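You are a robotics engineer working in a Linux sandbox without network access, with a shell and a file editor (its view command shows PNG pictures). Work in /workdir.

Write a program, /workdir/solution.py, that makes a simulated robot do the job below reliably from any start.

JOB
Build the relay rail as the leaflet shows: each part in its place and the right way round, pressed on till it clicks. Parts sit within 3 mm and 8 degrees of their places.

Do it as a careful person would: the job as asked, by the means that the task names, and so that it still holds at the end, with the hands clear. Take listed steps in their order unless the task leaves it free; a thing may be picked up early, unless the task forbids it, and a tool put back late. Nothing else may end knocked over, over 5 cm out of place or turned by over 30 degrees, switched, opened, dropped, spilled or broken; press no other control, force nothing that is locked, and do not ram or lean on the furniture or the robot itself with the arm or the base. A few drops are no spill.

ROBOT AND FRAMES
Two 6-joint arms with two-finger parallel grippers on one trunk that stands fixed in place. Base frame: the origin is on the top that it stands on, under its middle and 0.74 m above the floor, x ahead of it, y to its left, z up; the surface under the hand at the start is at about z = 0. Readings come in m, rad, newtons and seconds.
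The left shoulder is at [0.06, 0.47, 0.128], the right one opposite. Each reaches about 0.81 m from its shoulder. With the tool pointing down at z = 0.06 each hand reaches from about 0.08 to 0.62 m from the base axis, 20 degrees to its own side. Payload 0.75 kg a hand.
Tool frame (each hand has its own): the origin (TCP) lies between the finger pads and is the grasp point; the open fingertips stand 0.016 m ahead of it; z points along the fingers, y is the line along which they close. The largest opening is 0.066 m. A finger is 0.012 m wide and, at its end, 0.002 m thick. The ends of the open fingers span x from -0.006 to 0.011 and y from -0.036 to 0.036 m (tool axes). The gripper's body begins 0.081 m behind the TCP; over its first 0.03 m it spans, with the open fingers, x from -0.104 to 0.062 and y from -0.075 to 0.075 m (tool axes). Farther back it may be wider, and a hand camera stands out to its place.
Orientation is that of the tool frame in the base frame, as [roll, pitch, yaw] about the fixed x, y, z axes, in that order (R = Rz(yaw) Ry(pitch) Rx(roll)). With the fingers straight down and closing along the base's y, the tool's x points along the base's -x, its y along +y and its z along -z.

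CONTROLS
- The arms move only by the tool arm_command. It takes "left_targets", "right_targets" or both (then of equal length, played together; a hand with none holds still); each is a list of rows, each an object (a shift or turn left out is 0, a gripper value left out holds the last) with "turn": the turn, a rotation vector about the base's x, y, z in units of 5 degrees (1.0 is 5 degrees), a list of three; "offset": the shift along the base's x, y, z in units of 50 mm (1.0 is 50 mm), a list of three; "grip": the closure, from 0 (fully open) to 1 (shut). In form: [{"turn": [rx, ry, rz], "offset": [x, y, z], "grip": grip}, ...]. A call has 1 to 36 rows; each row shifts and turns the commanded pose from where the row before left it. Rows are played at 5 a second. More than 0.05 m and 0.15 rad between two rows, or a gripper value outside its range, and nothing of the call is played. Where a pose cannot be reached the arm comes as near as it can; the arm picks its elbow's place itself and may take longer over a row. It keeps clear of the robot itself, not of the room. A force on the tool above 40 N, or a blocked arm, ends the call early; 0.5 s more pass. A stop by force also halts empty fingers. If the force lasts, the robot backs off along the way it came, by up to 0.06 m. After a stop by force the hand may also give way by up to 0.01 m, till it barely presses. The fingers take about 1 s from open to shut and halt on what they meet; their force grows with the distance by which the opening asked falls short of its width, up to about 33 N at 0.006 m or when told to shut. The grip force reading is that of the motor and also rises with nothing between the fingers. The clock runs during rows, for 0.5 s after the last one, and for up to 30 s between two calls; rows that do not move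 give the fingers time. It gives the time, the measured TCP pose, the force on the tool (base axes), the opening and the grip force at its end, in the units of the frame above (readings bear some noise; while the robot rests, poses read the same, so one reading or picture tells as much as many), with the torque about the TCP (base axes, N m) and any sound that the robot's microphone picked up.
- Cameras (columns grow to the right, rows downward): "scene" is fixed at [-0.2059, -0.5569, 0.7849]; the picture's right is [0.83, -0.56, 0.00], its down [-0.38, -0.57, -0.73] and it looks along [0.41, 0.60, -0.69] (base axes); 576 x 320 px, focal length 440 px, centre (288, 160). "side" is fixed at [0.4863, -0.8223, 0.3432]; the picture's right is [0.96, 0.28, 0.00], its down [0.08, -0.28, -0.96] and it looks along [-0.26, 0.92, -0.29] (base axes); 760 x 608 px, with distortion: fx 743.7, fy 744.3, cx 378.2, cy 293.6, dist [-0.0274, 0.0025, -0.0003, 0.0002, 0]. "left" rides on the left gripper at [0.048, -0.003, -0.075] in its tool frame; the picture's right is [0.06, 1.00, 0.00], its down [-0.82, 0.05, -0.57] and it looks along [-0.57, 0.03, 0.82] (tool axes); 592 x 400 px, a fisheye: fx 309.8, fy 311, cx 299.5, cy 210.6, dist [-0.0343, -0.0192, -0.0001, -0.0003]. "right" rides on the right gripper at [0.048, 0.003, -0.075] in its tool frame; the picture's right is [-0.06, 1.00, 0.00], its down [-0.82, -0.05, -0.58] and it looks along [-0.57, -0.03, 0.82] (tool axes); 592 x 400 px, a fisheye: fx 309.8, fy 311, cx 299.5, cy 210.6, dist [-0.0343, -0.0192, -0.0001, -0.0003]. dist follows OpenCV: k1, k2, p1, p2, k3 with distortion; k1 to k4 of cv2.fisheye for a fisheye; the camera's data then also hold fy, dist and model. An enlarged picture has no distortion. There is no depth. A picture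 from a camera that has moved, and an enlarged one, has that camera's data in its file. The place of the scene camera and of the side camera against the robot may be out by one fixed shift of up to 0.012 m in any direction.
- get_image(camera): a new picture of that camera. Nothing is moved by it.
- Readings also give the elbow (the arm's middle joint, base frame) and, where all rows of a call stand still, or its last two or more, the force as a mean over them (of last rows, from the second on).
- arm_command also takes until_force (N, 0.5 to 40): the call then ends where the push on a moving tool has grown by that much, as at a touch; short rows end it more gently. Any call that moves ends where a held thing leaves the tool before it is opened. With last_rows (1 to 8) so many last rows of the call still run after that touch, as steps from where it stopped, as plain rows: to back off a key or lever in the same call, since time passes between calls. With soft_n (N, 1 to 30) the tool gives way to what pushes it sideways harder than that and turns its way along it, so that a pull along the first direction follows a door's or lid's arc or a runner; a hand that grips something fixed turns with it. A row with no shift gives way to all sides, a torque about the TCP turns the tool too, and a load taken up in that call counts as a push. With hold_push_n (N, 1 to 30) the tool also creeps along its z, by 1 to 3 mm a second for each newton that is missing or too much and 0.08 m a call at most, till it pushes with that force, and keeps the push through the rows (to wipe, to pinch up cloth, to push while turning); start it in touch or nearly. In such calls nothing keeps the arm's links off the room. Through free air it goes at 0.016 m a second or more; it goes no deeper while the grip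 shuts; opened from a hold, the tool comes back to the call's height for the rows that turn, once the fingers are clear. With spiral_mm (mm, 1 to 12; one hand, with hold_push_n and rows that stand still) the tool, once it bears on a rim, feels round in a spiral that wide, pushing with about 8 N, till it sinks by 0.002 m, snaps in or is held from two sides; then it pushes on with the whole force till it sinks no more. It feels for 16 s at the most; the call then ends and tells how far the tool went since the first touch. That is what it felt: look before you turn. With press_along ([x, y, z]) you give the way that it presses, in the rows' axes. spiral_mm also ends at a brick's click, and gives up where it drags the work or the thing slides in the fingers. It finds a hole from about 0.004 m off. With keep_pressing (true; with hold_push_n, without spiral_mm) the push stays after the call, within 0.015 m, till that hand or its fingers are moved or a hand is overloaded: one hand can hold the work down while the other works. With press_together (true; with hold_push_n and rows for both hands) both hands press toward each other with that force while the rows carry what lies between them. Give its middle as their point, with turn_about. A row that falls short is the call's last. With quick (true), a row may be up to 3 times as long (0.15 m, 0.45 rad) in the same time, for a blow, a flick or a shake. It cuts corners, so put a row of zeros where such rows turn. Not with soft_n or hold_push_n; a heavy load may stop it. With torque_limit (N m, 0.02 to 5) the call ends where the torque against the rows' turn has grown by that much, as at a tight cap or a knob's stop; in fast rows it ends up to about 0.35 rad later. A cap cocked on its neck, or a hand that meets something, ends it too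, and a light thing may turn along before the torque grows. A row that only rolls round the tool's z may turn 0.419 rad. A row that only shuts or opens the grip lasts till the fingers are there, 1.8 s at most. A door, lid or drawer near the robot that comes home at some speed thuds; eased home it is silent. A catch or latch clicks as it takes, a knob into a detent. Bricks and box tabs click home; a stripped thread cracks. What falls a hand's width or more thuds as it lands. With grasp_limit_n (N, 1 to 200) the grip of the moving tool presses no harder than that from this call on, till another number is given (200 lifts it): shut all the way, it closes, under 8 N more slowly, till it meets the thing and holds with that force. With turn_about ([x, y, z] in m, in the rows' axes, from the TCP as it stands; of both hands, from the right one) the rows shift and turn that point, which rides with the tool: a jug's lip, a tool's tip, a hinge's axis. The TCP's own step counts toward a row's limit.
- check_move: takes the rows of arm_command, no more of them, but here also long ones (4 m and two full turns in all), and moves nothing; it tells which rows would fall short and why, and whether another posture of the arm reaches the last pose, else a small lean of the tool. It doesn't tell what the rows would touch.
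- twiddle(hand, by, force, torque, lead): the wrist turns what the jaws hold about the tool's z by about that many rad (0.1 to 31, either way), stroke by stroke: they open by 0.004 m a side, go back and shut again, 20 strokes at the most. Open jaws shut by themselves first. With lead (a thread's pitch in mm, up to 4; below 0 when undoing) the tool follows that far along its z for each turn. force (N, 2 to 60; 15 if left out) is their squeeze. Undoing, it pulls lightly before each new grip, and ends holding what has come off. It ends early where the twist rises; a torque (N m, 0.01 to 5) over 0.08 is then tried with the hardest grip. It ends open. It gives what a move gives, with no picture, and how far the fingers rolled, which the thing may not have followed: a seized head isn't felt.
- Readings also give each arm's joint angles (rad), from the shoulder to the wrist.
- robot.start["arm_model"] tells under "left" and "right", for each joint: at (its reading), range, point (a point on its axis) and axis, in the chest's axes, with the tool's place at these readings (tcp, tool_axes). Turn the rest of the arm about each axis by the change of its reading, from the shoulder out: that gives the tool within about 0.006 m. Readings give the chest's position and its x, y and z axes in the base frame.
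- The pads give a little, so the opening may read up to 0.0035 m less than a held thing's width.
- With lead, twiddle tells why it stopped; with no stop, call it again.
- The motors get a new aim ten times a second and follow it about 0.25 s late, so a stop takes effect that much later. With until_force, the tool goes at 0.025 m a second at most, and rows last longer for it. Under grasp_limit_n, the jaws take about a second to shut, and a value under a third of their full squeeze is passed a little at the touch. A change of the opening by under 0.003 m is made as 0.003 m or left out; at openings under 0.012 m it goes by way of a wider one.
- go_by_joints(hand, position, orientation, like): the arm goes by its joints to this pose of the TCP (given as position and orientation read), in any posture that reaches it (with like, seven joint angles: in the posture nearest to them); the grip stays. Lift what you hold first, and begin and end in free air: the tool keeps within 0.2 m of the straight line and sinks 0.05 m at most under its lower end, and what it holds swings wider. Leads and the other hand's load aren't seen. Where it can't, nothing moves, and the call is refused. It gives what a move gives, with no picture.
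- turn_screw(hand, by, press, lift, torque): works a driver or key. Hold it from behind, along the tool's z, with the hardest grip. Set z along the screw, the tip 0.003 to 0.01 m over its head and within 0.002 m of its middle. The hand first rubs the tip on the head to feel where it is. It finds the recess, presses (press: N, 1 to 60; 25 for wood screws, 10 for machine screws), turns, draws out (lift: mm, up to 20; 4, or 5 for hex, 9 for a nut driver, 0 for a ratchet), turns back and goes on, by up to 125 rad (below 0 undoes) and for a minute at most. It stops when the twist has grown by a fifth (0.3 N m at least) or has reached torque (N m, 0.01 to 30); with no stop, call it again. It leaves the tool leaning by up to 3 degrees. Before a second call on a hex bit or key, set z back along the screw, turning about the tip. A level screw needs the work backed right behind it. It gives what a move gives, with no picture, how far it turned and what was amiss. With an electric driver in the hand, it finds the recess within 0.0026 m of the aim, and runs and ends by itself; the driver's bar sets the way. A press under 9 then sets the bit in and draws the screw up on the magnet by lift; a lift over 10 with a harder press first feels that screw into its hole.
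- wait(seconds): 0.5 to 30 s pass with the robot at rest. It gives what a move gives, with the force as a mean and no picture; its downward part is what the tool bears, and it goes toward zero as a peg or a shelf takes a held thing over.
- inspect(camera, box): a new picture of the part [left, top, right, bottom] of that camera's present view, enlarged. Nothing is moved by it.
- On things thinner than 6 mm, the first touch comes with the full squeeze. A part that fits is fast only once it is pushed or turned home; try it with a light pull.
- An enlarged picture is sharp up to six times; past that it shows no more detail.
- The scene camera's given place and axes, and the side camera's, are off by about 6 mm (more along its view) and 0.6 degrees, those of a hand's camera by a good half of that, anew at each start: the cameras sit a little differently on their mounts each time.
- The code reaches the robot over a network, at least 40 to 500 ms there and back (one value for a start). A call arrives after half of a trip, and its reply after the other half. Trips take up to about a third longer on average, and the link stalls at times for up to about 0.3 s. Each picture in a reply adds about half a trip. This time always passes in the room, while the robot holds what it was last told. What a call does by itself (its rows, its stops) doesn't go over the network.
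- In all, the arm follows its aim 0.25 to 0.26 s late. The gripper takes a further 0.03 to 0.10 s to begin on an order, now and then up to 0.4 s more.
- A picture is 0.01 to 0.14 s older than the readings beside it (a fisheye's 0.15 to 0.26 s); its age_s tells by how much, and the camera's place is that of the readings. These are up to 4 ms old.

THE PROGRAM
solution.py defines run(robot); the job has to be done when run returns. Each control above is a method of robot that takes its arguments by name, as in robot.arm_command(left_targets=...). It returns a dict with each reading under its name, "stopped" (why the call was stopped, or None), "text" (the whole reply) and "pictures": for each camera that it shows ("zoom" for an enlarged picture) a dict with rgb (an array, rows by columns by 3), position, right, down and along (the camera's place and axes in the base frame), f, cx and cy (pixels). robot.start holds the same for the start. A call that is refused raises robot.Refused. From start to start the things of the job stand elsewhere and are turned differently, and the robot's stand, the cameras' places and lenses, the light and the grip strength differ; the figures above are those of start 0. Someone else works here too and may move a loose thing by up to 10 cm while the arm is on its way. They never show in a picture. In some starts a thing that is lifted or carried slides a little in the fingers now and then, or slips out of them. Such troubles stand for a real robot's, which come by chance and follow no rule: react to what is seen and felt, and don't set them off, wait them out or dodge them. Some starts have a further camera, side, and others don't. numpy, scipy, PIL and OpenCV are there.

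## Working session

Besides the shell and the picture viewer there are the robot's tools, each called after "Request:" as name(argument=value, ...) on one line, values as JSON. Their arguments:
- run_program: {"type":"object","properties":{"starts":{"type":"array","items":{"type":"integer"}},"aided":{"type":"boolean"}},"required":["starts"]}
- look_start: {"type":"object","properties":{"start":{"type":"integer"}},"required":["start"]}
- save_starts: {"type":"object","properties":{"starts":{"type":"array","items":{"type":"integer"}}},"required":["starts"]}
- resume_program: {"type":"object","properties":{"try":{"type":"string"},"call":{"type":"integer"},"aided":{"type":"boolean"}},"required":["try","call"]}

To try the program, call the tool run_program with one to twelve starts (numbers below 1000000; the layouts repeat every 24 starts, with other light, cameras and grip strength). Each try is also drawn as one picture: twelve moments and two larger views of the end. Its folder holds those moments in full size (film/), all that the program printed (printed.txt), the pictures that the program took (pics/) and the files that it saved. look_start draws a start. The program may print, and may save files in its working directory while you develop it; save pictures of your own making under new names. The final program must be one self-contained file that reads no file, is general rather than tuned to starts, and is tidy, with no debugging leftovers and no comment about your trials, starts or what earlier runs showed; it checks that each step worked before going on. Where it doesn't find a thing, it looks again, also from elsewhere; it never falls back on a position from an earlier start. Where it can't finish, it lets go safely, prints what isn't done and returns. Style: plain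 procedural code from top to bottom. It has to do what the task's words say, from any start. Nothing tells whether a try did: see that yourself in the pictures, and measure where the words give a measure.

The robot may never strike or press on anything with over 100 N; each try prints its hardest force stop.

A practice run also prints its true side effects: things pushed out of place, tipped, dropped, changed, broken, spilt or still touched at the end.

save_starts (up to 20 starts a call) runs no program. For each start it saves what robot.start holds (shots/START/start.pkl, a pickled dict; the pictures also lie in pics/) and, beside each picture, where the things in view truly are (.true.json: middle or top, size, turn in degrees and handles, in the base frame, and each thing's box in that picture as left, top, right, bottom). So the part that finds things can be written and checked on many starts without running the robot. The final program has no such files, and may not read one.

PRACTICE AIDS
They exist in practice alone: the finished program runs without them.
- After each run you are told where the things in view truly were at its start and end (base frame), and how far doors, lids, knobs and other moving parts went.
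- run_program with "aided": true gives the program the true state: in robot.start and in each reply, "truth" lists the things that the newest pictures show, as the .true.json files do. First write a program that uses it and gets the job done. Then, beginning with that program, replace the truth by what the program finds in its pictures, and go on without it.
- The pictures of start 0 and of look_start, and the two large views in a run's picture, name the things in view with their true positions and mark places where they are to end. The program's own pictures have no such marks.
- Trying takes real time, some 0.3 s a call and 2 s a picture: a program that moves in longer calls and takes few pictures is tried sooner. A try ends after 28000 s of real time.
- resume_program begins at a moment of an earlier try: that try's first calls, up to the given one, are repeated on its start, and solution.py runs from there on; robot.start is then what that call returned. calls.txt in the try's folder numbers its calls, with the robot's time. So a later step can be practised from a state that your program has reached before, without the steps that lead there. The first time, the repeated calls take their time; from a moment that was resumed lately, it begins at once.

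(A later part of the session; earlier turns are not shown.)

```bash
cd /workdir && cat src/a_geometry.py src/b_shapes.py
```

```text
"""Builds the relay rail: finds each part with the hand cameras, stands it up, and presses it into its place.

Lengths are in mm, angles in rad, and poses are 4 x 4 matrices. A part's own frame has x along the rail,
y toward the back of the plate and z up.
"""
import itertools

import cv2
import numpy as np
from scipy.linalg import block_diag
from scipy.optimize import least_squares
from scipy.spatial import ConvexHull

cv2.setNumThreads(1)
DEG, UP = np.pi / 180, np.array([0, 0, 1.0])


# ---------------------------------------------------------------- geometry

def unit(v):
    return v / (np.linalg.norm(v, axis=-1, keepdims=True) + 1e-12)


def dot(a, b):
    return np.einsum("...i,...i->...", a, b)


def cross(a, b):
    return a[..., [1, 2, 0]] * b[..., [2, 0, 1]] - a[..., [2, 0, 1]] * b[..., [1, 2, 0]]


def shift(x, y, z):
    pose = np.eye(4)
    pose[:3, 3] = x, y, z
    return pose


def turn(x, y, z):
    pose = np.eye(4)
    pose[:3, :3] = cv2.Rodrigues(np.array([x, y, z], float))[0]
    return pose


def rotation_vector(rotation):
    axis = np.array([rotation[2, 1] - rotation[1, 2], rotation[0, 2] - rotation[2, 0], rotation[1, 0] - rotation[0, 1]])
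    sine, cosine = np.linalg.norm(axis) / 2, (np.trace(rotation) - 1) / 2
    if cosine < -0.999:
        return cv2.Rodrigues(np.ascontiguousarray(rotation))[0].ravel()
    return unit(axis) * np.arctan2(sine, cosine)


def inverse(pose):
    return np.linalg.inv(pose)


def carry(pose, points):
    return np.asarray(points, float) @ pose[:3, :3].T + pose[:3, 3]


def nudged(pose, step):
    """The pose shifted by step[:3] and turned about its own origin by step[3:], both in the outer axes."""
    out = turn(*step[3:]) @ pose
    out[:3, 3] = pose[:3, 3] + step[:3]
    return out


def difference(pose, base):
    """The step that takes base to pose."""
    return np.r_[pose[:3, 3] - base[:3, 3], rotation_vector(pose[:3, :3] @ base[:3, :3].T)]


def apart(pose, base):
    step = difference(pose, base)
    return np.linalg.norm(step[:3]), np.linalg.norm(step[3:])


def span(size):
    return (-size / 2, size / 2) if np.isscalar(size) else size


def box(x, y, z):
    """Corners of a box; each side is a width about zero or a pair of limits."""
    return np.array(list(itertools.product(span(x), span(y), span(z))), float)


def planes_of(corners):
    planes = ConvexHull(corners).equations
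    return planes[np.unique(np.round(planes, 4) + 0.0, axis=0, return_index=True)[1]]


def stack_planes(groups):
    """Convex solids as one array [solid, plane, 4]; short lists are filled up with repeats."""
    most = max(len(group) for group in groups)
    return np.array([group[np.arange(most) % len(group)] for group in groups])


def outside_by(solids, points):
    """How far each point lies outside each convex solid, by the solid's planes."""
    count, most = solids.shape[:2]
    flat = solids.reshape(-1, 4)
    return (flat[:, :3] @ points.T + flat[:, 3:]).reshape(count, most, -1).max(1).T


def hidden(solids, points, eye, slack=0.25):
    """Which points have one of the convex solids between them and the eye."""
    count, most = solids.shape[:2]
    flat = solids.reshape(-1, 4)
    here = (flat[:, :3] @ points.T + flat[:, 3:] + slack).astype(np.float32)
    there = (flat[:, :3] @ eye + flat[:, 3] + slack).astype(np.float32)[:, None]
    fall = here - there + np.float32(1e-6)
    share = here / fall
    enter = np.where(fall > 0, share, 0).reshape(count, most, -1).max(1)
    leave = np.where(fall < 0, share, 1).reshape(count, most, -1).min(1)
    return (np.maximum(enter, 0) < np.minimum(leave, 1)).any(0)


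# ---------------------------------------------------------------- shapes

# Each colour is a range of redness, of blueness and of brightness, measured against the table top.
COLOURS = {"any": (-9, 9, -9, 9, -9, 9), "line": (-9, 9, -9, 9, -9, 9), "blur": (-9, 9, -9, 9, -9, 9),
           "plate": (0.05, 0.21, -0.14, 0.1, -1.0, 0.6), "rail": (0.0, 0.33, -0.25, 0.1, -0.9, 0.7),
           "wood": (0.25, 0.46, -0.38, -0.08, -1.0, 0.3), "hole": (-0.6, 0.55, -0.3, 1.0, -2.0, -0.7),
           "black": (-0.03, 0.55, -0.1, 0.48, -2.0, -0.75), "grey": (0.07, 0.18, 0.0, 0.14, -1.25, 0.25),
           "white": (0.07, 0.24, -0.14, 0.1, -0.8, 0.8), "beige": (0.18, 0.44, -0.42, -0.02, -1.3, 0.0),
           "red": (1.4, 2.5, -0.55, 0.0, -1.3, -0.3), "orange": (0.9, 1.4, -1.9, -0.55, -1.15, 0.0),
           "yellow": (0.25, 0.58, -2.4, -0.6, -0.95, 0.25), "green": (-1.35, -0.5, -1.55, -0.62, -1.35, -0.15),
           "jade": (-2.0, -0.62, -0.74, -0.33, -1.35, -0.15), "blue": (-1.85, -0.5, 0.55, 0.95, -1.35, 0.0),
           "teal": (-2.0, -0.7, 0.2, 0.45, -1.2, -0.1), "navy": (-0.6, 0.1, 0.3, 0.85, -1.8, -0.6),
           "copper": (0.5, 1.0, -1.0, -0.1, -1.1, 0.45)}
COLOUR = {name: number for number, name in enumerate(COLOURS)}


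def solid(colour, corners, bevel=0.0):
    return {"colour": COLOUR[colour], "corners": corners, "planes": planes_of(corners), "bevel": bevel}


def plug(colour, x, y, z, chamfer=(1.6, 2.0)):
    """A block whose lower end is chamfered all round."""
    (x0, x1), (y0, y1), (cut, rise) = span(x), span(y), chamfer
    tip = box((x0 + cut, x1 - cut), (y0 + cut, y1 - cut), (z[0], z[0]))[::2]
    return solid(colour, np.vstack([box(x, y, (z[0] + rise, z[1])), tip]))


def mark(colour, ground, x, y, z, side=None):
    """A flat rectangle on a face; the face's coordinate is given as a list of one number."""
    sides = [x, y, z]
    axis = next(k for k in range(3) if isinstance(sides[k], list))
    level = sides[axis][0]
    sides[axis] = (level, level)
    corners = np.unique(box(*sides), axis=0)[[0, 1, 3, 2]]
    normal = np.eye(3)[axis] * (side or np.sign(level))
    return {"colour": COLOUR[colour], "ground": COLOUR[ground], "corners": corners, "normal": normal}


def along(a, b, spacing, trim=0.0):
    length = np.linalg.norm(b - a)
    count = max(1, round((length - 2 * trim) / spacing))
    return a + unit(b - a) * (trim + (np.arange(count)[:, None] + 0.5) / count * (length - 2 * trim))


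def paint(marks, points, normal, colour):
    """The colours that points of a face have under the marks."""
    colours = np.full(len(points), colour)
    for item in marks:
        if item["normal"] @ normal > 0.9 and item["colour"] != COLOUR["line"]:
            slack = 0.3 * np.abs(item["normal"])
            within = (points > item["corners"].min(0) - slack) & (points < item["corners"].max(0) + slack)
            colours[within.all(1)] = item["colour"]
    return colours


def make_shape(solids, marks=(), spacing=2.0, clear=(), sign=None, plug_length=0):
    """Samples the edges and faces of a union of convex solids, of which the first is the one to take it by.

    Clear solids fill space but hide nothing. The sign is a dark patch on top that tells the back from the front.
    """
    planes = stack_planes([item["planes"] for item in solids])
    edges, faces = [], []

    def filled(points):
        return outside_by(planes, points).min(1) < 0

    def add_edge(points, tangent, wings, normals, colours, bevel):
        if len(points):
            sides = [paint(marks, points + 0.3 * wings[k], normals[k], colours[k]) if colours[k] != COLOUR["line"]
                     else np.full(len(points), colours[k]) for k in (0, 1)]
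            shared = np.tile(np.r_[tangent, np.ravel(wings), np.ravel(normals), bevel], (len(points), 1))
            edges.append(np.column_stack([points, shared, *sides]))

    for item in list(solids) + list(clear):
        corners, colour = item["corners"], item["colour"]
        touching = np.abs(item["planes"][:, :3] @ corners.T + item["planes"][:, 3:]) < 0.02
        for i, j in itertools.combinations(range(len(touching)), 2):
            ends = corners[touching[i] & touching[j]]
            if len(ends) != 2:
                continue
            n1, n2 = item["planes"][i, :3], item["planes"][j, :3]
            w1, w2 = unit(n1 * (n1 @ n2) - n2), unit(n2 * (n1 @ n2) - n1)
            points, tangent = along(ends[0], ends[1], spacing, 0.4), unit(ends[1] - ends[0])
            over1, over2 = filled(points + 0.15 * (n1 + w1)), filled(points + 0.15 * (n2 + w2))
            beyond = filled(points + 0.15 * (n1 + n2))
            add_edge(points[~(over1 | over2 | beyond)], tangent, (w1, w2), (n1, n2), (colour, colour), item["bevel"])
            for covered, free, wing, normal in ((over1, over2, w2, n2), (over2, over1, w1, n1)):
                for corner in (True, False):
                    chosen = points[covered & ~free & (beyond == corner)]
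                    if len(chosen):
                        other = solids[outside_by(planes, chosen[:1] - 0.15 * (wing + normal)).argmin()]["colour"]
                        if corner:
                            add_edge(chosen, tangent, (wing, normal), (normal, wing), (colour, other), 0)
                        elif other > colour:
                            add_edge(chosen, tangent, (wing, -wing), (normal, normal), (colour, other), 0)
        for plane, on_plane in zip(item["planes"], touching):
            normal, ring = plane[:3], corners[on_plane]
            first = unit(cross(normal, np.eye(3)[np.abs(normal).argmin()]))
            axes = np.array([first, cross(normal, first)])
            flat = ring @ axes.T
            grid = [along(flat.min(0)[[k]], flat.max(0)[[k]], 2 * spacing)[:, 0] for k in (0, 1)]
            points = np.array(list(itertools.product(*grid))) @ axes - plane[3] * normal
            points = points[(outside_by(item["planes"][None], points)[:, 0] < 0.02) & ~filled(points + 0.15 * normal)]
            faces.append(np.column_stack([points, np.tile(normal, (len(points), 1)), paint(marks, points, normal, colour)]))
    for item in (item for item in marks if item["colour"] != COLOUR["blur"]):
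        normal, middle = item["normal"], item["corners"].mean(0)
        for a, b in zip(item["corners"], np.roll(item["corners"], 1, 0)):
            points, inward = along(a, b, spacing, 0.4), unit(middle - (a + b) / 2)
            points = points[filled(points - 0.3 * inward - 0.3 * normal) & ~filled(points + 0.3 * normal)]
            add_edge(points, unit(b - a), (inward, -inward), (normal, normal), (item["colour"], item["ground"]), 0)
    edges, faces = np.vstack(edges), np.vstack(faces)
    everything = list(clear) + list(solids)
    corners = np.vstack([item["corners"] for item in everything])
    return {"sign": sign, "plug": plug_length, "crispness": 0.8 if clear else 1.0, "edge": edges[:, :3], "tangent": edges[:, 3:6], "wings": edges[:, 6:12].reshape(-1, 2, 3),
            "normals": edges[:, 12:18].reshape(-1, 2, 3), "bevel": edges[:, 18], "sides": edges[:, 19:].astype(int),
            "face": faces[:, :3], "facing": faces[:, 3:6], "tint": faces[:, 6].astype(int),
            "opaque": planes, "solids": stack_planes([item["planes"] for item in everything]),
            "hulls": [item["corners"] for item in everything], "corners": corners,
            "middle": (corners.min(0) + corners.max(0)) / 2, "size": np.ptp(corners, axis=0), "spacing": spacing}


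def placed(solids, pose):
    return solids @ inverse(pose)


PLATE_TOP, RAIL_TOP = 8.0, 15.5
FIELDS = [(-124.2, 10), (-110.8, 16), (-94.4, 16), (-78.0, 16), (-61.6, 16), (-44.2, 18), (-9.2, 36), (35.8, 38),
          (76.8, 28), (108.8, 20), (124.2, 10)]


def plate_shape():
    solids = [solid("plate", box(302.4, 120, (0, PLATE_TOP)), 0.5), solid("rail", box(278.4, 25, (PLATE_TOP, 9)))]
    for wall, flange in (((12.5, 13.5), (13.5, 17.5)), ((-13.5, -12.5), (-17.5, -13.5))):
        solids.append(solid("rail", box(278.4, wall, (PLATE_TOP, RAIL_TOP))))
        solids.append(solid("rail", box(278.4, flange, (RAIL_TOP - 1, RAIL_TOP))))
    marks = [mark("yellow", "plate", 260, (-59, -52), [PLATE_TOP + 0.1])]
    marks += [mark("any", "rail", (x - 7.5, x + 7.5), 5, [9.1]) for x in range(-125, 126, 25)]
    marks += [mark("line", "line", (x - width / 2, x + width / 2), 90, [PLATE_TOP + 0.1]) for x, width in FIELDS]
    return make_shape(solids, marks, 7.0)


PLATE = plate_shape()
HOLDER = make_shape([solid("wood", box(420, (108, 156), (0, 16)))], spacing=10)


def about(middle, size):
    return middle - size / 2, middle + size / 2


def both_sides(colour, ground, width, y, z):
    return [mark(colour, ground, [side * width / 2], y, z) for side in (-1, 1)]


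def rail_solids(colour, width, length, shoulder, top_length, height):
    foot = np.array([(x, y, z) for x in span(width) for y, z in ((18, 5), (18, 2.5), (19.5, 0), (length / 2, 0), (length / 2, 5))])
    pieces = box(width, top_length, (shoulder, height)), box(width, length, (5, shoulder)), foot, foot * [1, -1, 1]
    return [solid(colour, corners, 0.3) for corners in pieces]


def terminal_shape(colour):
    marks = [mark("hole", colour, 5, 5, [56])]
    marks += [mark("blur", colour, 9, about(y, 9), [56]) for y in (-14, 14)]
    marks += [mark("blur", colour, 10, [y], (13, 27)) for y in (-30, 30)]
    if colour == "green":
        marks += [item for y in (-6.6, 6.6) for item in both_sides("yellow", colour, 16, about(y, 3.8), (34.2, 56))]
        marks += [mark("yellow", colour, 16, about(y, 3.8), [56]) for y in (-6.6, 6.6)]
    return make_shape(rail_solids(colour, 16, 60, 34, 46, 56), marks)


def end_stop_shape():
    marks = [mark("blur", "beige", 6, about(y, 6), [42]) for y in (-12, 12)]
    marks += [mark("blur", "beige", 5, [y], (27, 39)) for y in (-20, 20)]
    return make_shape(rail_solids("beige", 10, 52, 20.2, 40, 42), marks)


def fuse_terminal_shape():
    marks = [mark("blur", "black", 10, [y], (10, 21)) for y in (-33, 33)]
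    return make_shape(rail_solids("black", 18, 66, 26, 44, 46), marks)


def supply_shape():
    marks = both_sides("teal", "white", 36, (12.5, 22.5), (55, 60))
    marks += [mark("teal", "white", 36, (12.5, 22.5), [60]), mark("teal", "white", 36, [22.5], (55, 60))]
    return make_shape(rail_solids("white", 36, 84, 38, 45, 60), marks, 2.5, sign=(28, (14.5, 20.5), 60))


def socket_shape(colour, width, slot):
    holes = [(slot, about(7, 14)), (4, about(18.5, 4)), (10, about(-19.7, 6))]
    marks = [mark("hole", colour, x, y, [32]) for x, y in holes]
    return make_shape(rail_solids(colour, width, 80, 20, 53, 32), marks, sign=(slot - 3, (2, 12), 32))


def bridge_shape():
    pins = [plug("copper", about(x, 4.7), 4.7, (0, 12), (1, 1.5)) for x in (-8.2, 8.2)]
    return make_shape([solid("red", box(30, 9, (12, 28)), 0.5)] + pins, spacing=1.2, plug_length=12)


def carrier_shape():
    return make_shape([solid("yellow", box(16, 34, (10.2, 36)), 0.9), plug("yellow", 10, 26, (0, 10.2))], spacing=1.4, plug_length=10)


def lamp_shape(colour):
    marks = [mark("blur", "black", 5, [y], (2.5, 8)) for y in (-2.5, 2.5)]
    return make_shape([solid(colour, box(15, 10, (8.3, 30)), 0.6), plug("black", 9, 5, (0, 8.3), (1.3, 1.8))], marks, 1.0, plug_length=8)


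def relay_shape(colour, width, length, height, slot):
    cover = solid(colour, box(width, length, (12.2, height)), 0.8)
    solids = [solid("black", box(width, length, (8, 12.2)), 0.5), plug("black", slot - 1, 13.6, (0, 8)),
              plug("black", 3, about(11.5, 3), (3, 8), (0.7, 1)), solid("navy", box(width - 4, about(length / 2 - 5, 6), (height, height + 0.7)))]
    marks = both_sides("blur", "black", slot - 1, 11, (2.5, 8))
    sign = (width - 7, about(length / 2 - 5, 3), height + 1)
    if colour != "any":
        marks.append(mark("blur", colour, width - 4, [-length / 2], (16, height - 5)))
        return make_shape([cover] + solids, marks, 1.5, sign=sign, plug_length=8)
    solids += [solid("copper", drum(7.6, 18.5, 39) - [0, 4, 0]), solid("white", box(width - 4, about(-length / 2, 0.6), (19, 53)))]
    return make_shape(solids, marks, 1.5, [cover], sign, 8)


def drum(radius, low, high):
    angles = (np.arange(8) + 0.5) * np.pi / 4
    return np.array([(1.08 * radius * np.cos(angle), 1.08 * radius * np.sin(angle), z) for angle in angles for z in (low, high)])


SHAPES = {"end stop": end_stop_shape(), "earth terminal": terminal_shape("green"), "neutral terminal": terminal_shape("blue"),
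          "line terminal": terminal_shape("grey"), "fuse terminal": fuse_terminal_shape(), "power supply": supply_shape(),
          "black socket": socket_shape("black", 38, 15), "blue socket": socket_shape("blue", 28, 13),
          "grey socket": socket_shape("grey", 20, 9), "bridge": bridge_shape(), "fuse carrier": carrier_shape(),
          "red lamp": lamp_shape("red"), "green lamp": lamp_shape("jade"), "yellow lamp": lamp_shape("yellow"),
          "clear relay": relay_shape("any", 34, 34, 58, 15), "orange relay": relay_shape("orange", 22, 28, 48, 13),
          "white relay": relay_shape("white", 15, 30, 44, 9)}
```

```bash
cd /workdir && cat src/c_vision.py src/d_arm.py src/e_room.py
```

```text
# ---------------------------------------------------------------- vision

TONE = np.float32([[1.6, 0, 0], [-1.6, -1.2, 0], [0, 1.2, 0]]) + np.float32([-0.05, -0.22, 1]) / 3
RANGES = np.float32(list(COLOURS.values())).reshape(-1, 3, 2)
ALIKE = 10  # so many samples of an edge err together


def toned(view, point=None, radius=None):
    """The view, or its part round a point, at five scales and with its colours as shares of the table's."""
    rgb, blocked, corner = view["rgb"], view["blocked"], np.zeros(2, int)
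    if point is not None:
        pixels = pixels_of(view, point + box(2, 2, 0) @ view["pose"][:3, :3].T * radius * 1.2)
        corner = np.clip(pixels.min(0), 0, np.array(blocked.shape[::-1]) - 32).astype(int)
        end = np.maximum(pixels.max(0), corner + 32).astype(int)
        rgb, blocked = (image[corner[1]:end[1], corner[0]:end[0]] for image in (rgb, blocked))
    curves = ((np.arange(256)[:, None, None] / view["table"] + 0.18) / 1.18).astype(np.float32)
    levels = [cv2.GaussianBlur(cv2.LUT(rgb, curves), (0, 0), 0.7)]
    for _ in range(4):
        levels.append(cv2.pyrDown(levels[-1]))
    return dict(view, rgb=rgb, blocked=blocked, levels=levels, centre=view["centre"] - corner)


def pixels_of(view, points):
    local = (points - view["pose"][:3, 3]) @ view["pose"][:3, :3]
    return local[..., :2] / np.maximum(local[..., 2:], 1) * view["focal"] + view["centre"]


def rays_of(view, pixels):
    flat = (np.asarray(pixels, float) - view["centre"]) / view["focal"]
    return np.concatenate([flat, np.ones_like(flat[..., :1])], -1) @ view["pose"][:3, :3].T


def in_sight(view, pixels, margin=2):
    height, width = view["blocked"].shape
    x, y = pixels[..., 0], pixels[..., 1]
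    seen = (x > margin) & (y > margin) & (x < width - 1 - margin) & (y < height - 1 - margin)
    return seen & (view["blocked"][(y * seen).astype(int), (x * seen).astype(int)] == 0)


def sample(view, pixels, level):
    spots = (pixels / 2 ** level).astype(np.float32)
    return cv2.remap(view["levels"][level], spots, None, cv2.INTER_LINEAR, borderMode=cv2.BORDER_REPLICATE)


def tones_of(shares):
    """Two hues and a brightness, all zero on the table top."""
    return np.log(shares) @ TONE


def likeness(colours, tones):
    """How well tones pass for colours, from 0 to 1."""
    middle, half = RANGES.mean(2)[colours], np.ptp(RANGES, axis=2)[colours] / 2
    excess = np.maximum(np.abs(tones - middle) - half, 0) / (0.02 + 0.35 * half)
    return 1 / (1 + dot(excess, excess)) ** 2


def outline(shape, pose, view, screens=None):
    """The shape's edge samples that the view shows, with the colours expected before and behind each edge."""
    camera = inverse(view["pose"]) @ pose
    eye = inverse(camera)[:3, 3]
    sight = unit(eye - shape["edge"])
    facing = dot(shape["normals"], sight[:, None])
    local = carry(camera, shape["edge"])
    pixels = local[:, :2] / np.maximum(local[:, 2:], 1) * view["focal"] + view["centre"]
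    keep = np.flatnonzero((facing.max(1) > 0.12) & (local[:, 2] > 15) & in_sight(view, pixels))
    keep = keep[~hidden(shape["opaque"], shape["edge"][keep], eye)] if len(keep) else keep
    if screens is not None and len(keep):
        keep = keep[~hidden(screens, carry(pose, shape["edge"][keep]), view["pose"][:3, 3])]
    sight, facing, tangent, wings = sight[keep], facing[keep], shape["tangent"][keep], shape["wings"][keep]
    across = cross(tangent, sight)
    weight = np.linalg.norm(across, axis=1)
    rows = np.arange(len(keep))
    front = facing.argmax(1)
    across = unit(across) * -np.sign(dot(across, wings[rows, front]))[:, None]
    rim = facing.min(1) < 0.03
    normals = shape["normals"][keep]
    inset = -shape["bevel"][keep] * np.abs(dot(normals, across[:, None])).min(1) * rim
    points = shape["edge"][keep] + inset[:, None] * across
    local = carry(camera, points)
    direction = unit((across @ camera[:3, :3].T)[:, :2])
    slope = np.column_stack([direction, -dot(direction, local[:, :2]) / local[:, 2]]) * (view["focal"] / local[:, 2:])
    behind = np.where(rim, -1, shape["sides"][keep, 1 - front])
    return {"points": carry(pose, points), "pixels": local[:, :2] / local[:, 2:] * view["focal"] + view["centre"],
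            "direction": direction, "slope": slope @ view["pose"][:3, :3].T, "before": shape["sides"][keep, front],
            "behind": behind, "weight": weight, "index": keep}


def edge_peaks(view, lines, level, reach):
    """The places (in pixels) and qualities of the best three edges across each sample."""
    steps = np.arange(-reach - 3, reach + 4) * 2.0 ** level
    spots = lines["pixels"][:, None] + steps[:, None] * lines["direction"][:, None]
    sideways = (lines["direction"] @ [[0, 1], [-1, 0]] * 1.5 * 2 ** level)[:, None]
    shares = (sample(view, spots, level) + sample(view, spots + sideways, level) + sample(view, spots - sideways, level)) / 3
    plain, tones = shares @ TONE, tones_of(shares)
    change, contrast = plain[:, 3:-1] - plain[:, 1:-3], tones[:, 4:-2] - tones[:, 2:-4]
    dip = np.maximum(np.minimum(plain[:, 4:, 2], plain[:, :-4, 2]) - plain[:, 2:-2, 2], 0) * 1.5
    drawn = (lines["before"] == COLOUR["line"])[:, None]
    strength = np.where(drawn, dip, np.sqrt(dot(change, change)))
    left, middle, right = strength[:, :-2], strength[:, 1:-1], strength[:, 2:]
    contrast = np.where(drawn, middle ** 2, dot(contrast, contrast))
    quality = ((middle > left) & (middle >= right)) * contrast / (contrast + 0.04 ** 2 + (0.03 / plain[:, 3:-3, 2]) ** 2)
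    quality *= np.sqrt(middle / (cv2.dilate(middle, np.ones((1, 7), np.uint8)) + 1e-6))
    quality *= 0.1 + 0.9 * likeness(lines["before"][:, None], tones[:, :-6])
    quality *= 0.1 + 0.9 * likeness(np.maximum(lines["behind"], 0)[:, None], tones[:, 6:])
    place = np.arange(-reach, reach + 1) + 0.5 * (right - left) / np.maximum(2 * middle - left - right, 1e-6)
    best = np.argsort(-quality, axis=1)[:, :3]
    return np.take_along_axis(np.clip(place, -99, 99), best, 1) * 2 ** level, np.take_along_axis(quality, best, 1)


def belief(axis, shift_along, shift_across, turn_about, turn_across):
    """A 6 x 6 weight from the doubts (mm and degrees) along and across an axis."""
    on, off = np.outer(axis, axis), np.eye(3) - np.outer(axis, axis)
    return ALIKE * block_diag(on / shift_along ** 2 + off / shift_across ** 2, (on / turn_about ** 2 + off / turn_across ** 2) / DEG ** 2)


def fit_pose(shape, pose, views, doubt, prior=None, screens=None):
    """Moves a pose that may be off by doubt (mm) till the shape's edges lie on those in the views.

    Each view may slip by its slack, and prior is a pose with a 6 x 6 weight. Returns the pose, a score from 0 to 1
    and the 6 x 6 weight that the pictures give the result.
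    """
    middle = shift(*shape["middle"])
    centred, slips = pose @ middle, np.zeros((len(views), 2))
    anchor, firmness = (prior[0] @ middle, prior[1]) if prior else (centred, np.diag([0.002] * 3 + [2.0] * 3))
    scales = [view["focal"] / max(carry(inverse(view["pose"]), centred[:3, 3])[2], 60) for view in views]
    firmness = block_diag(firmness, *(np.eye(2) * ALIKE / (view["slack"] * scale) ** 2 for view, scale in zip(views, scales)))
    score, certainty, finest = 0.0, np.zeros((6, 6)), 0
    while finest < 2:
        finest += doubt * max(scales, default=0) < 5
        rows, places, qualities, weights, widths, grains = [], [], [], [], [], []
        for view, scale, slip, which in zip(views, scales, slips, np.eye(len(views))):
            lines = outline(shape, centred @ inverse(middle), dict(view, centre=view["centre"] + slip), screens)
            if len(lines["index"]) < 4:
                continue
            level = int(np.clip(np.ceil(np.log2(max(doubt * scale, 1) / 10)), 0, 4))
            place, quality = edge_peaks(view, lines, level, int(np.clip(doubt * scale / 2 ** level + 2, 4, 14)))
            levers = cross(lines["points"] - centred[:3, 3], lines["slope"])
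            rows.append(np.hstack([lines["slope"], levers, np.kron(which, lines["direction"])]))
            places.append(place)
            qualities.append(quality)
            weights.append(lines["weight"] * np.where(lines["before"] == lines["behind"], 0.5, 1))
            widths.append(np.full(len(place), max(doubt * scale * 0.6, 2.0)))
            grains.append(np.full(len(place), max(2 ** level, 0.25 * scale)))
        if not rows:
            return pose, 0.0, certainty[:6, :6]
        rows, places, qualities = np.vstack(rows), np.vstack(places), np.vstack(qualities)
        weights, widths, grains = np.concatenate(weights), np.concatenate(widths), np.concatenate(grains)
        step, away = np.zeros(len(firmness)), np.r_[difference(centred, anchor), slips.ravel()]
        for narrowing in (1.0, 0.85, 0.7, 0.6, 0.5, 0.4):
            width = np.maximum(widths * narrowing, grains)
            misses = places - (rows @ step)[:, None]
            votes = qualities * np.exp(-0.5 * (misses / width[:, None]) ** 2)
            shares = votes / (votes.sum(1, keepdims=True) + 0.3) * (weights / width ** 2)[:, None]
            certainty = (rows.T * shares.sum(1)) @ rows
            step += np.linalg.solve(certainty + firmness, rows.T @ (shares * misses).sum(1) - firmness @ (away + step))
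        centred, slips = nudged(centred, step[:6]), slips + step[6:].reshape(-1, 2)
        score = float(votes.max(1) @ weights / (weights.sum() + 3))
        doubt *= 0.45
    discord = (np.linalg.norm(slips, axis=1) / scales).max() / 4
    return centred @ inverse(middle), score / (1 + discord ** 4), certainty[:6, :6]


def patches_of(shape, pose, view, screens=None):
    """The shape's face samples that the view shows: their pixels, colours and apparent sizes."""
    eye = carry(inverse(pose), view["pose"][:3, 3])
    areas, pixels = dot(shape["facing"], unit(eye - shape["face"])), pixels_of(view, carry(pose, shape["face"]))
    keep = np.flatnonzero((areas > 0.2) & in_sight(view, pixels))
    solids = [shape["opaque"]] + ([] if screens is None else [screens @ pose])
    for group in solids:
        keep = keep[~hidden(group, shape["face"][keep], eye)] if len(keep) else keep
    return pixels[keep], shape["tint"][keep], areas[keep]


# ---------------------------------------------------------------- arms

UPPER_ARM, FOREARM, HAND = np.array([59.55, 0, 300]), 300.0, 199.75
LOWEST = np.array([-2.9, -1.2, 0.45, -2.6, 0.33, -2.93])
HIGHEST = np.array([2.9, 1.12, 2.85, 2.6, 2.08, 2.93])
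NEVER = 1e5
SIGNS = {"left": np.array([-1, 1, 1, -1, 1, -1.0]), "right": np.ones(6)}


def spins(axis, angles):
    """Rotation matrices about one of the coordinate axes."""
    out = np.zeros(np.shape(angles) + (3, 3))
    i, j = (axis + 1) % 3, (axis + 2) % 3
    out[..., axis, axis] = 1
    out[..., i, i] = out[..., j, j] = np.cos(angles)
    out[..., j, i], out[..., i, j] = np.sin(angles), -np.sin(angles)
    return out


def links(joints):
    """The elbow, the wrist, the tool's pose and the joints' axes, as seen from the shoulder."""
    frame, frames, axes = np.eye(3), [], []
    for number, axis in enumerate((2, 1, 1, 2, 1, 2)):
        frame = frame @ spins(axis, joints[..., number])
        frames.append(frame)
        axes.append(frame[..., axis])
    elbow = frames[1] @ UPPER_ARM
    wrist = elbow + FOREARM * axes[3]
    tool = np.tile(np.eye(4), joints.shape[:-1] + (1, 1))
    tool[..., :3, :3], tool[..., :3, 3] = frame, wrist + HAND * axes[5]
    return elbow, wrist, tool, np.stack(axes, -2)


def jacobian(joints):
    elbow, wrist, tool, axes = links(joints)
    pivots = np.array([0 * elbow, 0 * elbow, elbow, wrist, wrist, wrist])
    return np.vstack([cross(axes, tool[:3, 3] - pivots).T, axes.T])


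def shoulder_joints(wrist):
    """The first three joints that bring the wrist to a place."""
    upper, lean = np.linalg.norm(UPPER_ARM), np.arctan2(UPPER_ARM[0], UPPER_ARM[2])
    bend = np.arccos(np.clip((dot(wrist, wrist) - upper ** 2 - FOREARM ** 2) / (2 * upper * FOREARM), -1, 1))
    slant = np.arctan2(np.hypot(wrist[..., 0], wrist[..., 1]), wrist[..., 2])
    lift = slant - np.arctan2(FOREARM * np.sin(bend), upper + FOREARM * np.cos(bend)) - lean
    return np.stack([np.arctan2(wrist[..., 1], wrist[..., 0]), lift, bend + lean], -1)


def tool_at(arm, joints):
    """Where the tool truly is at these joint readings."""
    return arm["shoulder"] @ links(joints + arm["offsets"])[2]


def tool_of(arm):
    return tool_at(arm, arm["joints"])


def joints_for(arm, tools):
    """The joint readings that truly bring the tool to these poses."""
    tools = inverse(arm["shoulder"]) @ tools
    first = shoulder_joints(tools[..., :3, 3] - HAND * tools[..., :3, 2])
    forearm = spins(2, first[..., 0]) @ spins(1, first[..., 1] + first[..., 2])
    hand = np.swapaxes(forearm, -1, -2) @ tools[..., :3, :3]
    last = [np.arctan2(hand[..., 1, 2], hand[..., 0, 2]), np.arccos(np.clip(hand[..., 2, 2], -1, 1)),
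            np.arctan2(hand[..., 2, 1], -hand[..., 2, 0])]
    return np.concatenate([first, np.stack(last, -1)], -1) - arm["offsets"]


def within_reach(joints):
    return ((joints > LOWEST) & (joints < HIGHEST)).all(-1)


def strain(joints):
    """What a posture costs for being near a joint's limit, or stretched at the elbow or the wrist."""
    spare = np.minimum((joints - LOWEST) / [0.2, 0.2, 0.35, 0.3, 0.45, 0.25], (HIGHEST - joints) / [0.2, 0.1, 0.2, 0.3, 0.15, 0.25])
    return 12 * (np.clip(1 - spare, 0, 1) ** 2).sum(-1) + NEVER * (spare.min(-1) < 0.1)


def take_readings(arm, reply):
    """Notes a reply's readings; the pose is read more finely than the joints, so it sharpens them."""
    name = arm["name"]
    roll, pitch, yaw = reply[name + "_orientation"]
    read = shift(*(np.array(reply[name + "_position"]) * 1000 - arm["origin"]))
    read[:3, :3] = spins(2, yaw) @ spins(1, pitch) @ spins(0, roll)
    joints = np.array(reply[name + "_joint angles"])[[0, 1, 3, 4, 5, 6]] * SIGNS[name]
    weights = np.repeat([1 / 0.11, 1 / 0.0007], 3)
    rows = np.vstack([jacobian(joints) * weights[:, None], np.eye(6) / 0.0007])
    misses = np.r_[difference(read, links(joints)[2]) * weights, np.zeros(6)]
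    arm["joints"] = joints + np.linalg.lstsq(rows, misses, rcond=None)[0]
    arm["opening"] = reply[name + "_opening"] * 1000


# ---------------------------------------------------------------- the room and the hand in it

FINGER = np.array([[16, -1.7, 8.7, 0.2, 2], [11, -5.5, 10.5, 0.6, 4], [0, -8.5, 12.5, 1.5, 7.5], [-37, -22, 20.5, 4.4, 24],
                   [-51, -27.5, 29, 5.5, 26.5]])
PAD = np.array([(x, 0, z) for x in (-1, 3.5, 8) for z in (15.5, 13, 10)])
PINCH = PAD.mean(0)
HOUSINGS = [box(56, 150, (-105, -75)), box((-40, 20), 44, (-140, -105)), box((-118, -60), 44, (-143, -97)),
            box((35, 62), 40, (-92, -66))]


def finger_ring(z):
    """Points round a finger's section; a row of FINGER is z, the limits in x, and the inner and outer face."""
    back, front, inner, outer = (np.interp(-z, -FINGER[:, 0], FINGER[:, k]) for k in range(1, 5))
    return [(x, y, z) for x in np.linspace(back, front, 3 if z > 3 else 4) for y in (inner, outer)]


def hand_balls():
    """The fingers and the rest of the hand as balls: centre, radius, and the way in which opening moves them."""
    balls = []
    for z, side in itertools.product((16, 12, 8, 4, 0, -5, -11, -18, -26, -35, -44, -51), (-1, 1)):
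        balls += [(x, side * y, z, max(0, 4 - z) * 0.06, side) for x, y, z in finger_ring(z)]
    balls += [(x, side * 14, -63, 15, side) for x in (-10, 10) for side in (-1, 1)]
    for corners in HOUSINGS:
        ranges = [np.linspace(low + 11, high - 11, 2 + int(high - low - 23) // 20) for low, high in corners[[0, -1]].T]
        balls += [(*centre, 19, 0) for centre in itertools.product(*ranges)]
    return np.array(balls + [(0, 0, z, 48, 0) for z in (-150, -175, -200)], float)


HAND_BALLS = hand_balls()


def finger_hulls(opening):
    finger = np.array([point for z in FINGER[:, 0] for point in finger_ring(z)]) + [0, opening / 2, 0]
    pieces = [finger[finger[:, 2] >= -37], finger[finger[:, 2] <= -37], box(40, (opening / 2 + 3, opening / 2 + 26), (-79, -51))]
    return [piece * [1, side, 1] for piece in pieces for side in (-1, 1)]


def obstacle(solids, corners):
    return {"solids": solids, "corners": corners, "low": corners.min(0), "high": corners.max(0)}


def block(corners):
    return obstacle(planes_of(corners)[None], corners)


def body(shape, pose):
    return obstacle(placed(shape["solids"], pose), carry(pose, shape["corners"]))


def lying(cell, but=None):
    """The parts whose place is known, apart from those in a hand."""
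    held = [arm["part"] for arm in cell["arms"]] + [but]
    return [part for part in cell["parts"] if part["pose"] is not None and not any(part is other for other in held)]


def mounted(cell):
    return [part for part in cell["parts"] if part["done"]]


def middle_of(part):
    return carry(part["pose"], part["shape"]["middle"])


def radius_of(part):
    return np.linalg.norm(part["shape"]["size"]) / 2


def lose(part, last_seen):
    log("LOST", part["name"], last_seen)  # DEV
    part.update(pose=None, done=False, last_seen=np.r_[last_seen[:2], 15])


def bodies(cell, but=None):
    return [body(part["shape"], part["pose"]) for part in lying(cell, but)]


def fixtures_round(arms):
    """The plate and holder, the leaflets, the walls, the next kit on the bench, and the robot's feet and trunk."""
    feet = [arm["shoulder"][:3, 3] * [1, 1, 0] for arm in arms]
    trunk = (feet[0] + feet[1]) / 2 - [0, arms[0]["origin"][0], 0]
    leaflet = np.vstack([box(424, (200, 400), (-1, 2)), box(424, (345, 400), (270, 272))])
    shapes = [leaflet, leaflet + [772, 0, 0], box((-900, -596), 2000, (-1, 900)), box(3000, (440, 900), (-1, 900)),
              box((420, 1100), (-66, 172), (-1, 30)), box((570, 1100), (110, 172), (-1, 140)), drum(53, -1, 40) + trunk,
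              drum(42, -1, 95) + trunk, np.vstack([drum(28, 80, 81), drum(28, 900, 901) - [0, 200, 0]]) + trunk]
    shapes += [drum(radius, -1, height) + foot for foot in feet for radius, height in ((102, 14), (70, 80), (60, 150))]
    return [body(PLATE, np.eye(4)), body(HOLDER, np.eye(4))] + [block(corners) for corners in shapes]


def partner(cell, arm):
    return next(other for other in cell["arms"] if other is not arm)


def room_for(cell, arm):
    """All that is in an arm's way, with room for the other arm to sink."""
    other = partner(cell, arm)
    elbow, wrist = (carry(other["shoulder"], point) for point in links(other["joints"] + other["offsets"])[:2])
    hand = carry(tool_of(other), np.vstack(HOUSINGS + finger_hulls(66) + [box(80, 80, (-240, -150))]) * [1.1, 1.1, 1])
    cube = box(100, 100, (-90, 50))
    shapes = [(hand, hand - 40 * UP), (cube + other["shoulder"][:3, 3], cube + elbow), (cube + elbow, cube + wrist)]
    return [block(np.vstack(ends)) for ends in shapes] + cell["fixtures"] + bodies(cell)


def gaps(obstacles, points, radii=0.0, enough=12.0):
    """The least gap between each set of balls and the obstacles or the table, up to what is enough."""
    radii = np.broadcast_to(radii, points.shape[:-1]).ravel()
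    flat = points.reshape(-1, 3)
    least = np.minimum(flat[:, 2] - radii, enough)
    x, y, z = np.ascontiguousarray(flat.T)
    reach = radii + enough
    low, high = flat.min(0) - reach.max(), flat.max(0) + reach.max()
    for item in obstacles:
        if (item["low"] < high).all() and (item["high"] > low).all():
            near = np.flatnonzero((z - reach < item["high"][2]) & (x + reach > item["low"][0]) & (x - reach < item["high"][0]))
            near = near[(y[near] + reach[near] > item["low"][1]) & (y[near] - reach[near] < item["high"][1])]
            if len(near):
                least[near] = np.minimum(least[near], outside_by(item["solids"], flat[near]).min(1) - radii[near])
    return least.reshape(points.shape[:-1]).min(-1)


def spread(poses, points):
    """The points carried by each of many poses."""
    return points @ np.swapaxes(poses[..., :3, :3], -1, -2) + poses[..., None, :3, 3]


def hand_gaps(obstacles, tools, opening, enough=12.0):
    balls = HAND_BALLS[:, :3] + np.asarray(opening)[..., None, None] / 2 * HAND_BALLS[:, 4:] * [0, 1, 0]
    return gaps(obstacles, spread(tools, balls), HAND_BALLS[:, 3], enough)


def arm_gaps(obstacles, arm, joints):
    elbow, wrist, _, axes = links(joints + arm["offsets"])
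    heel = 0.96 * elbow - 0.19 * cross(axes[..., 1, :], elbow)
    points = [heel + side * axes[..., 1, :] for side in (-28, 28)] + [elbow + (wrist - elbow) * share for share in (0, 0.2, 0.4, 0.6, 0.8)]
    return gaps(obstacles, carry(arm["shoulder"], np.stack(points, -2)), np.array([32, 32, 58, 50, 45, 45, 45]))
```

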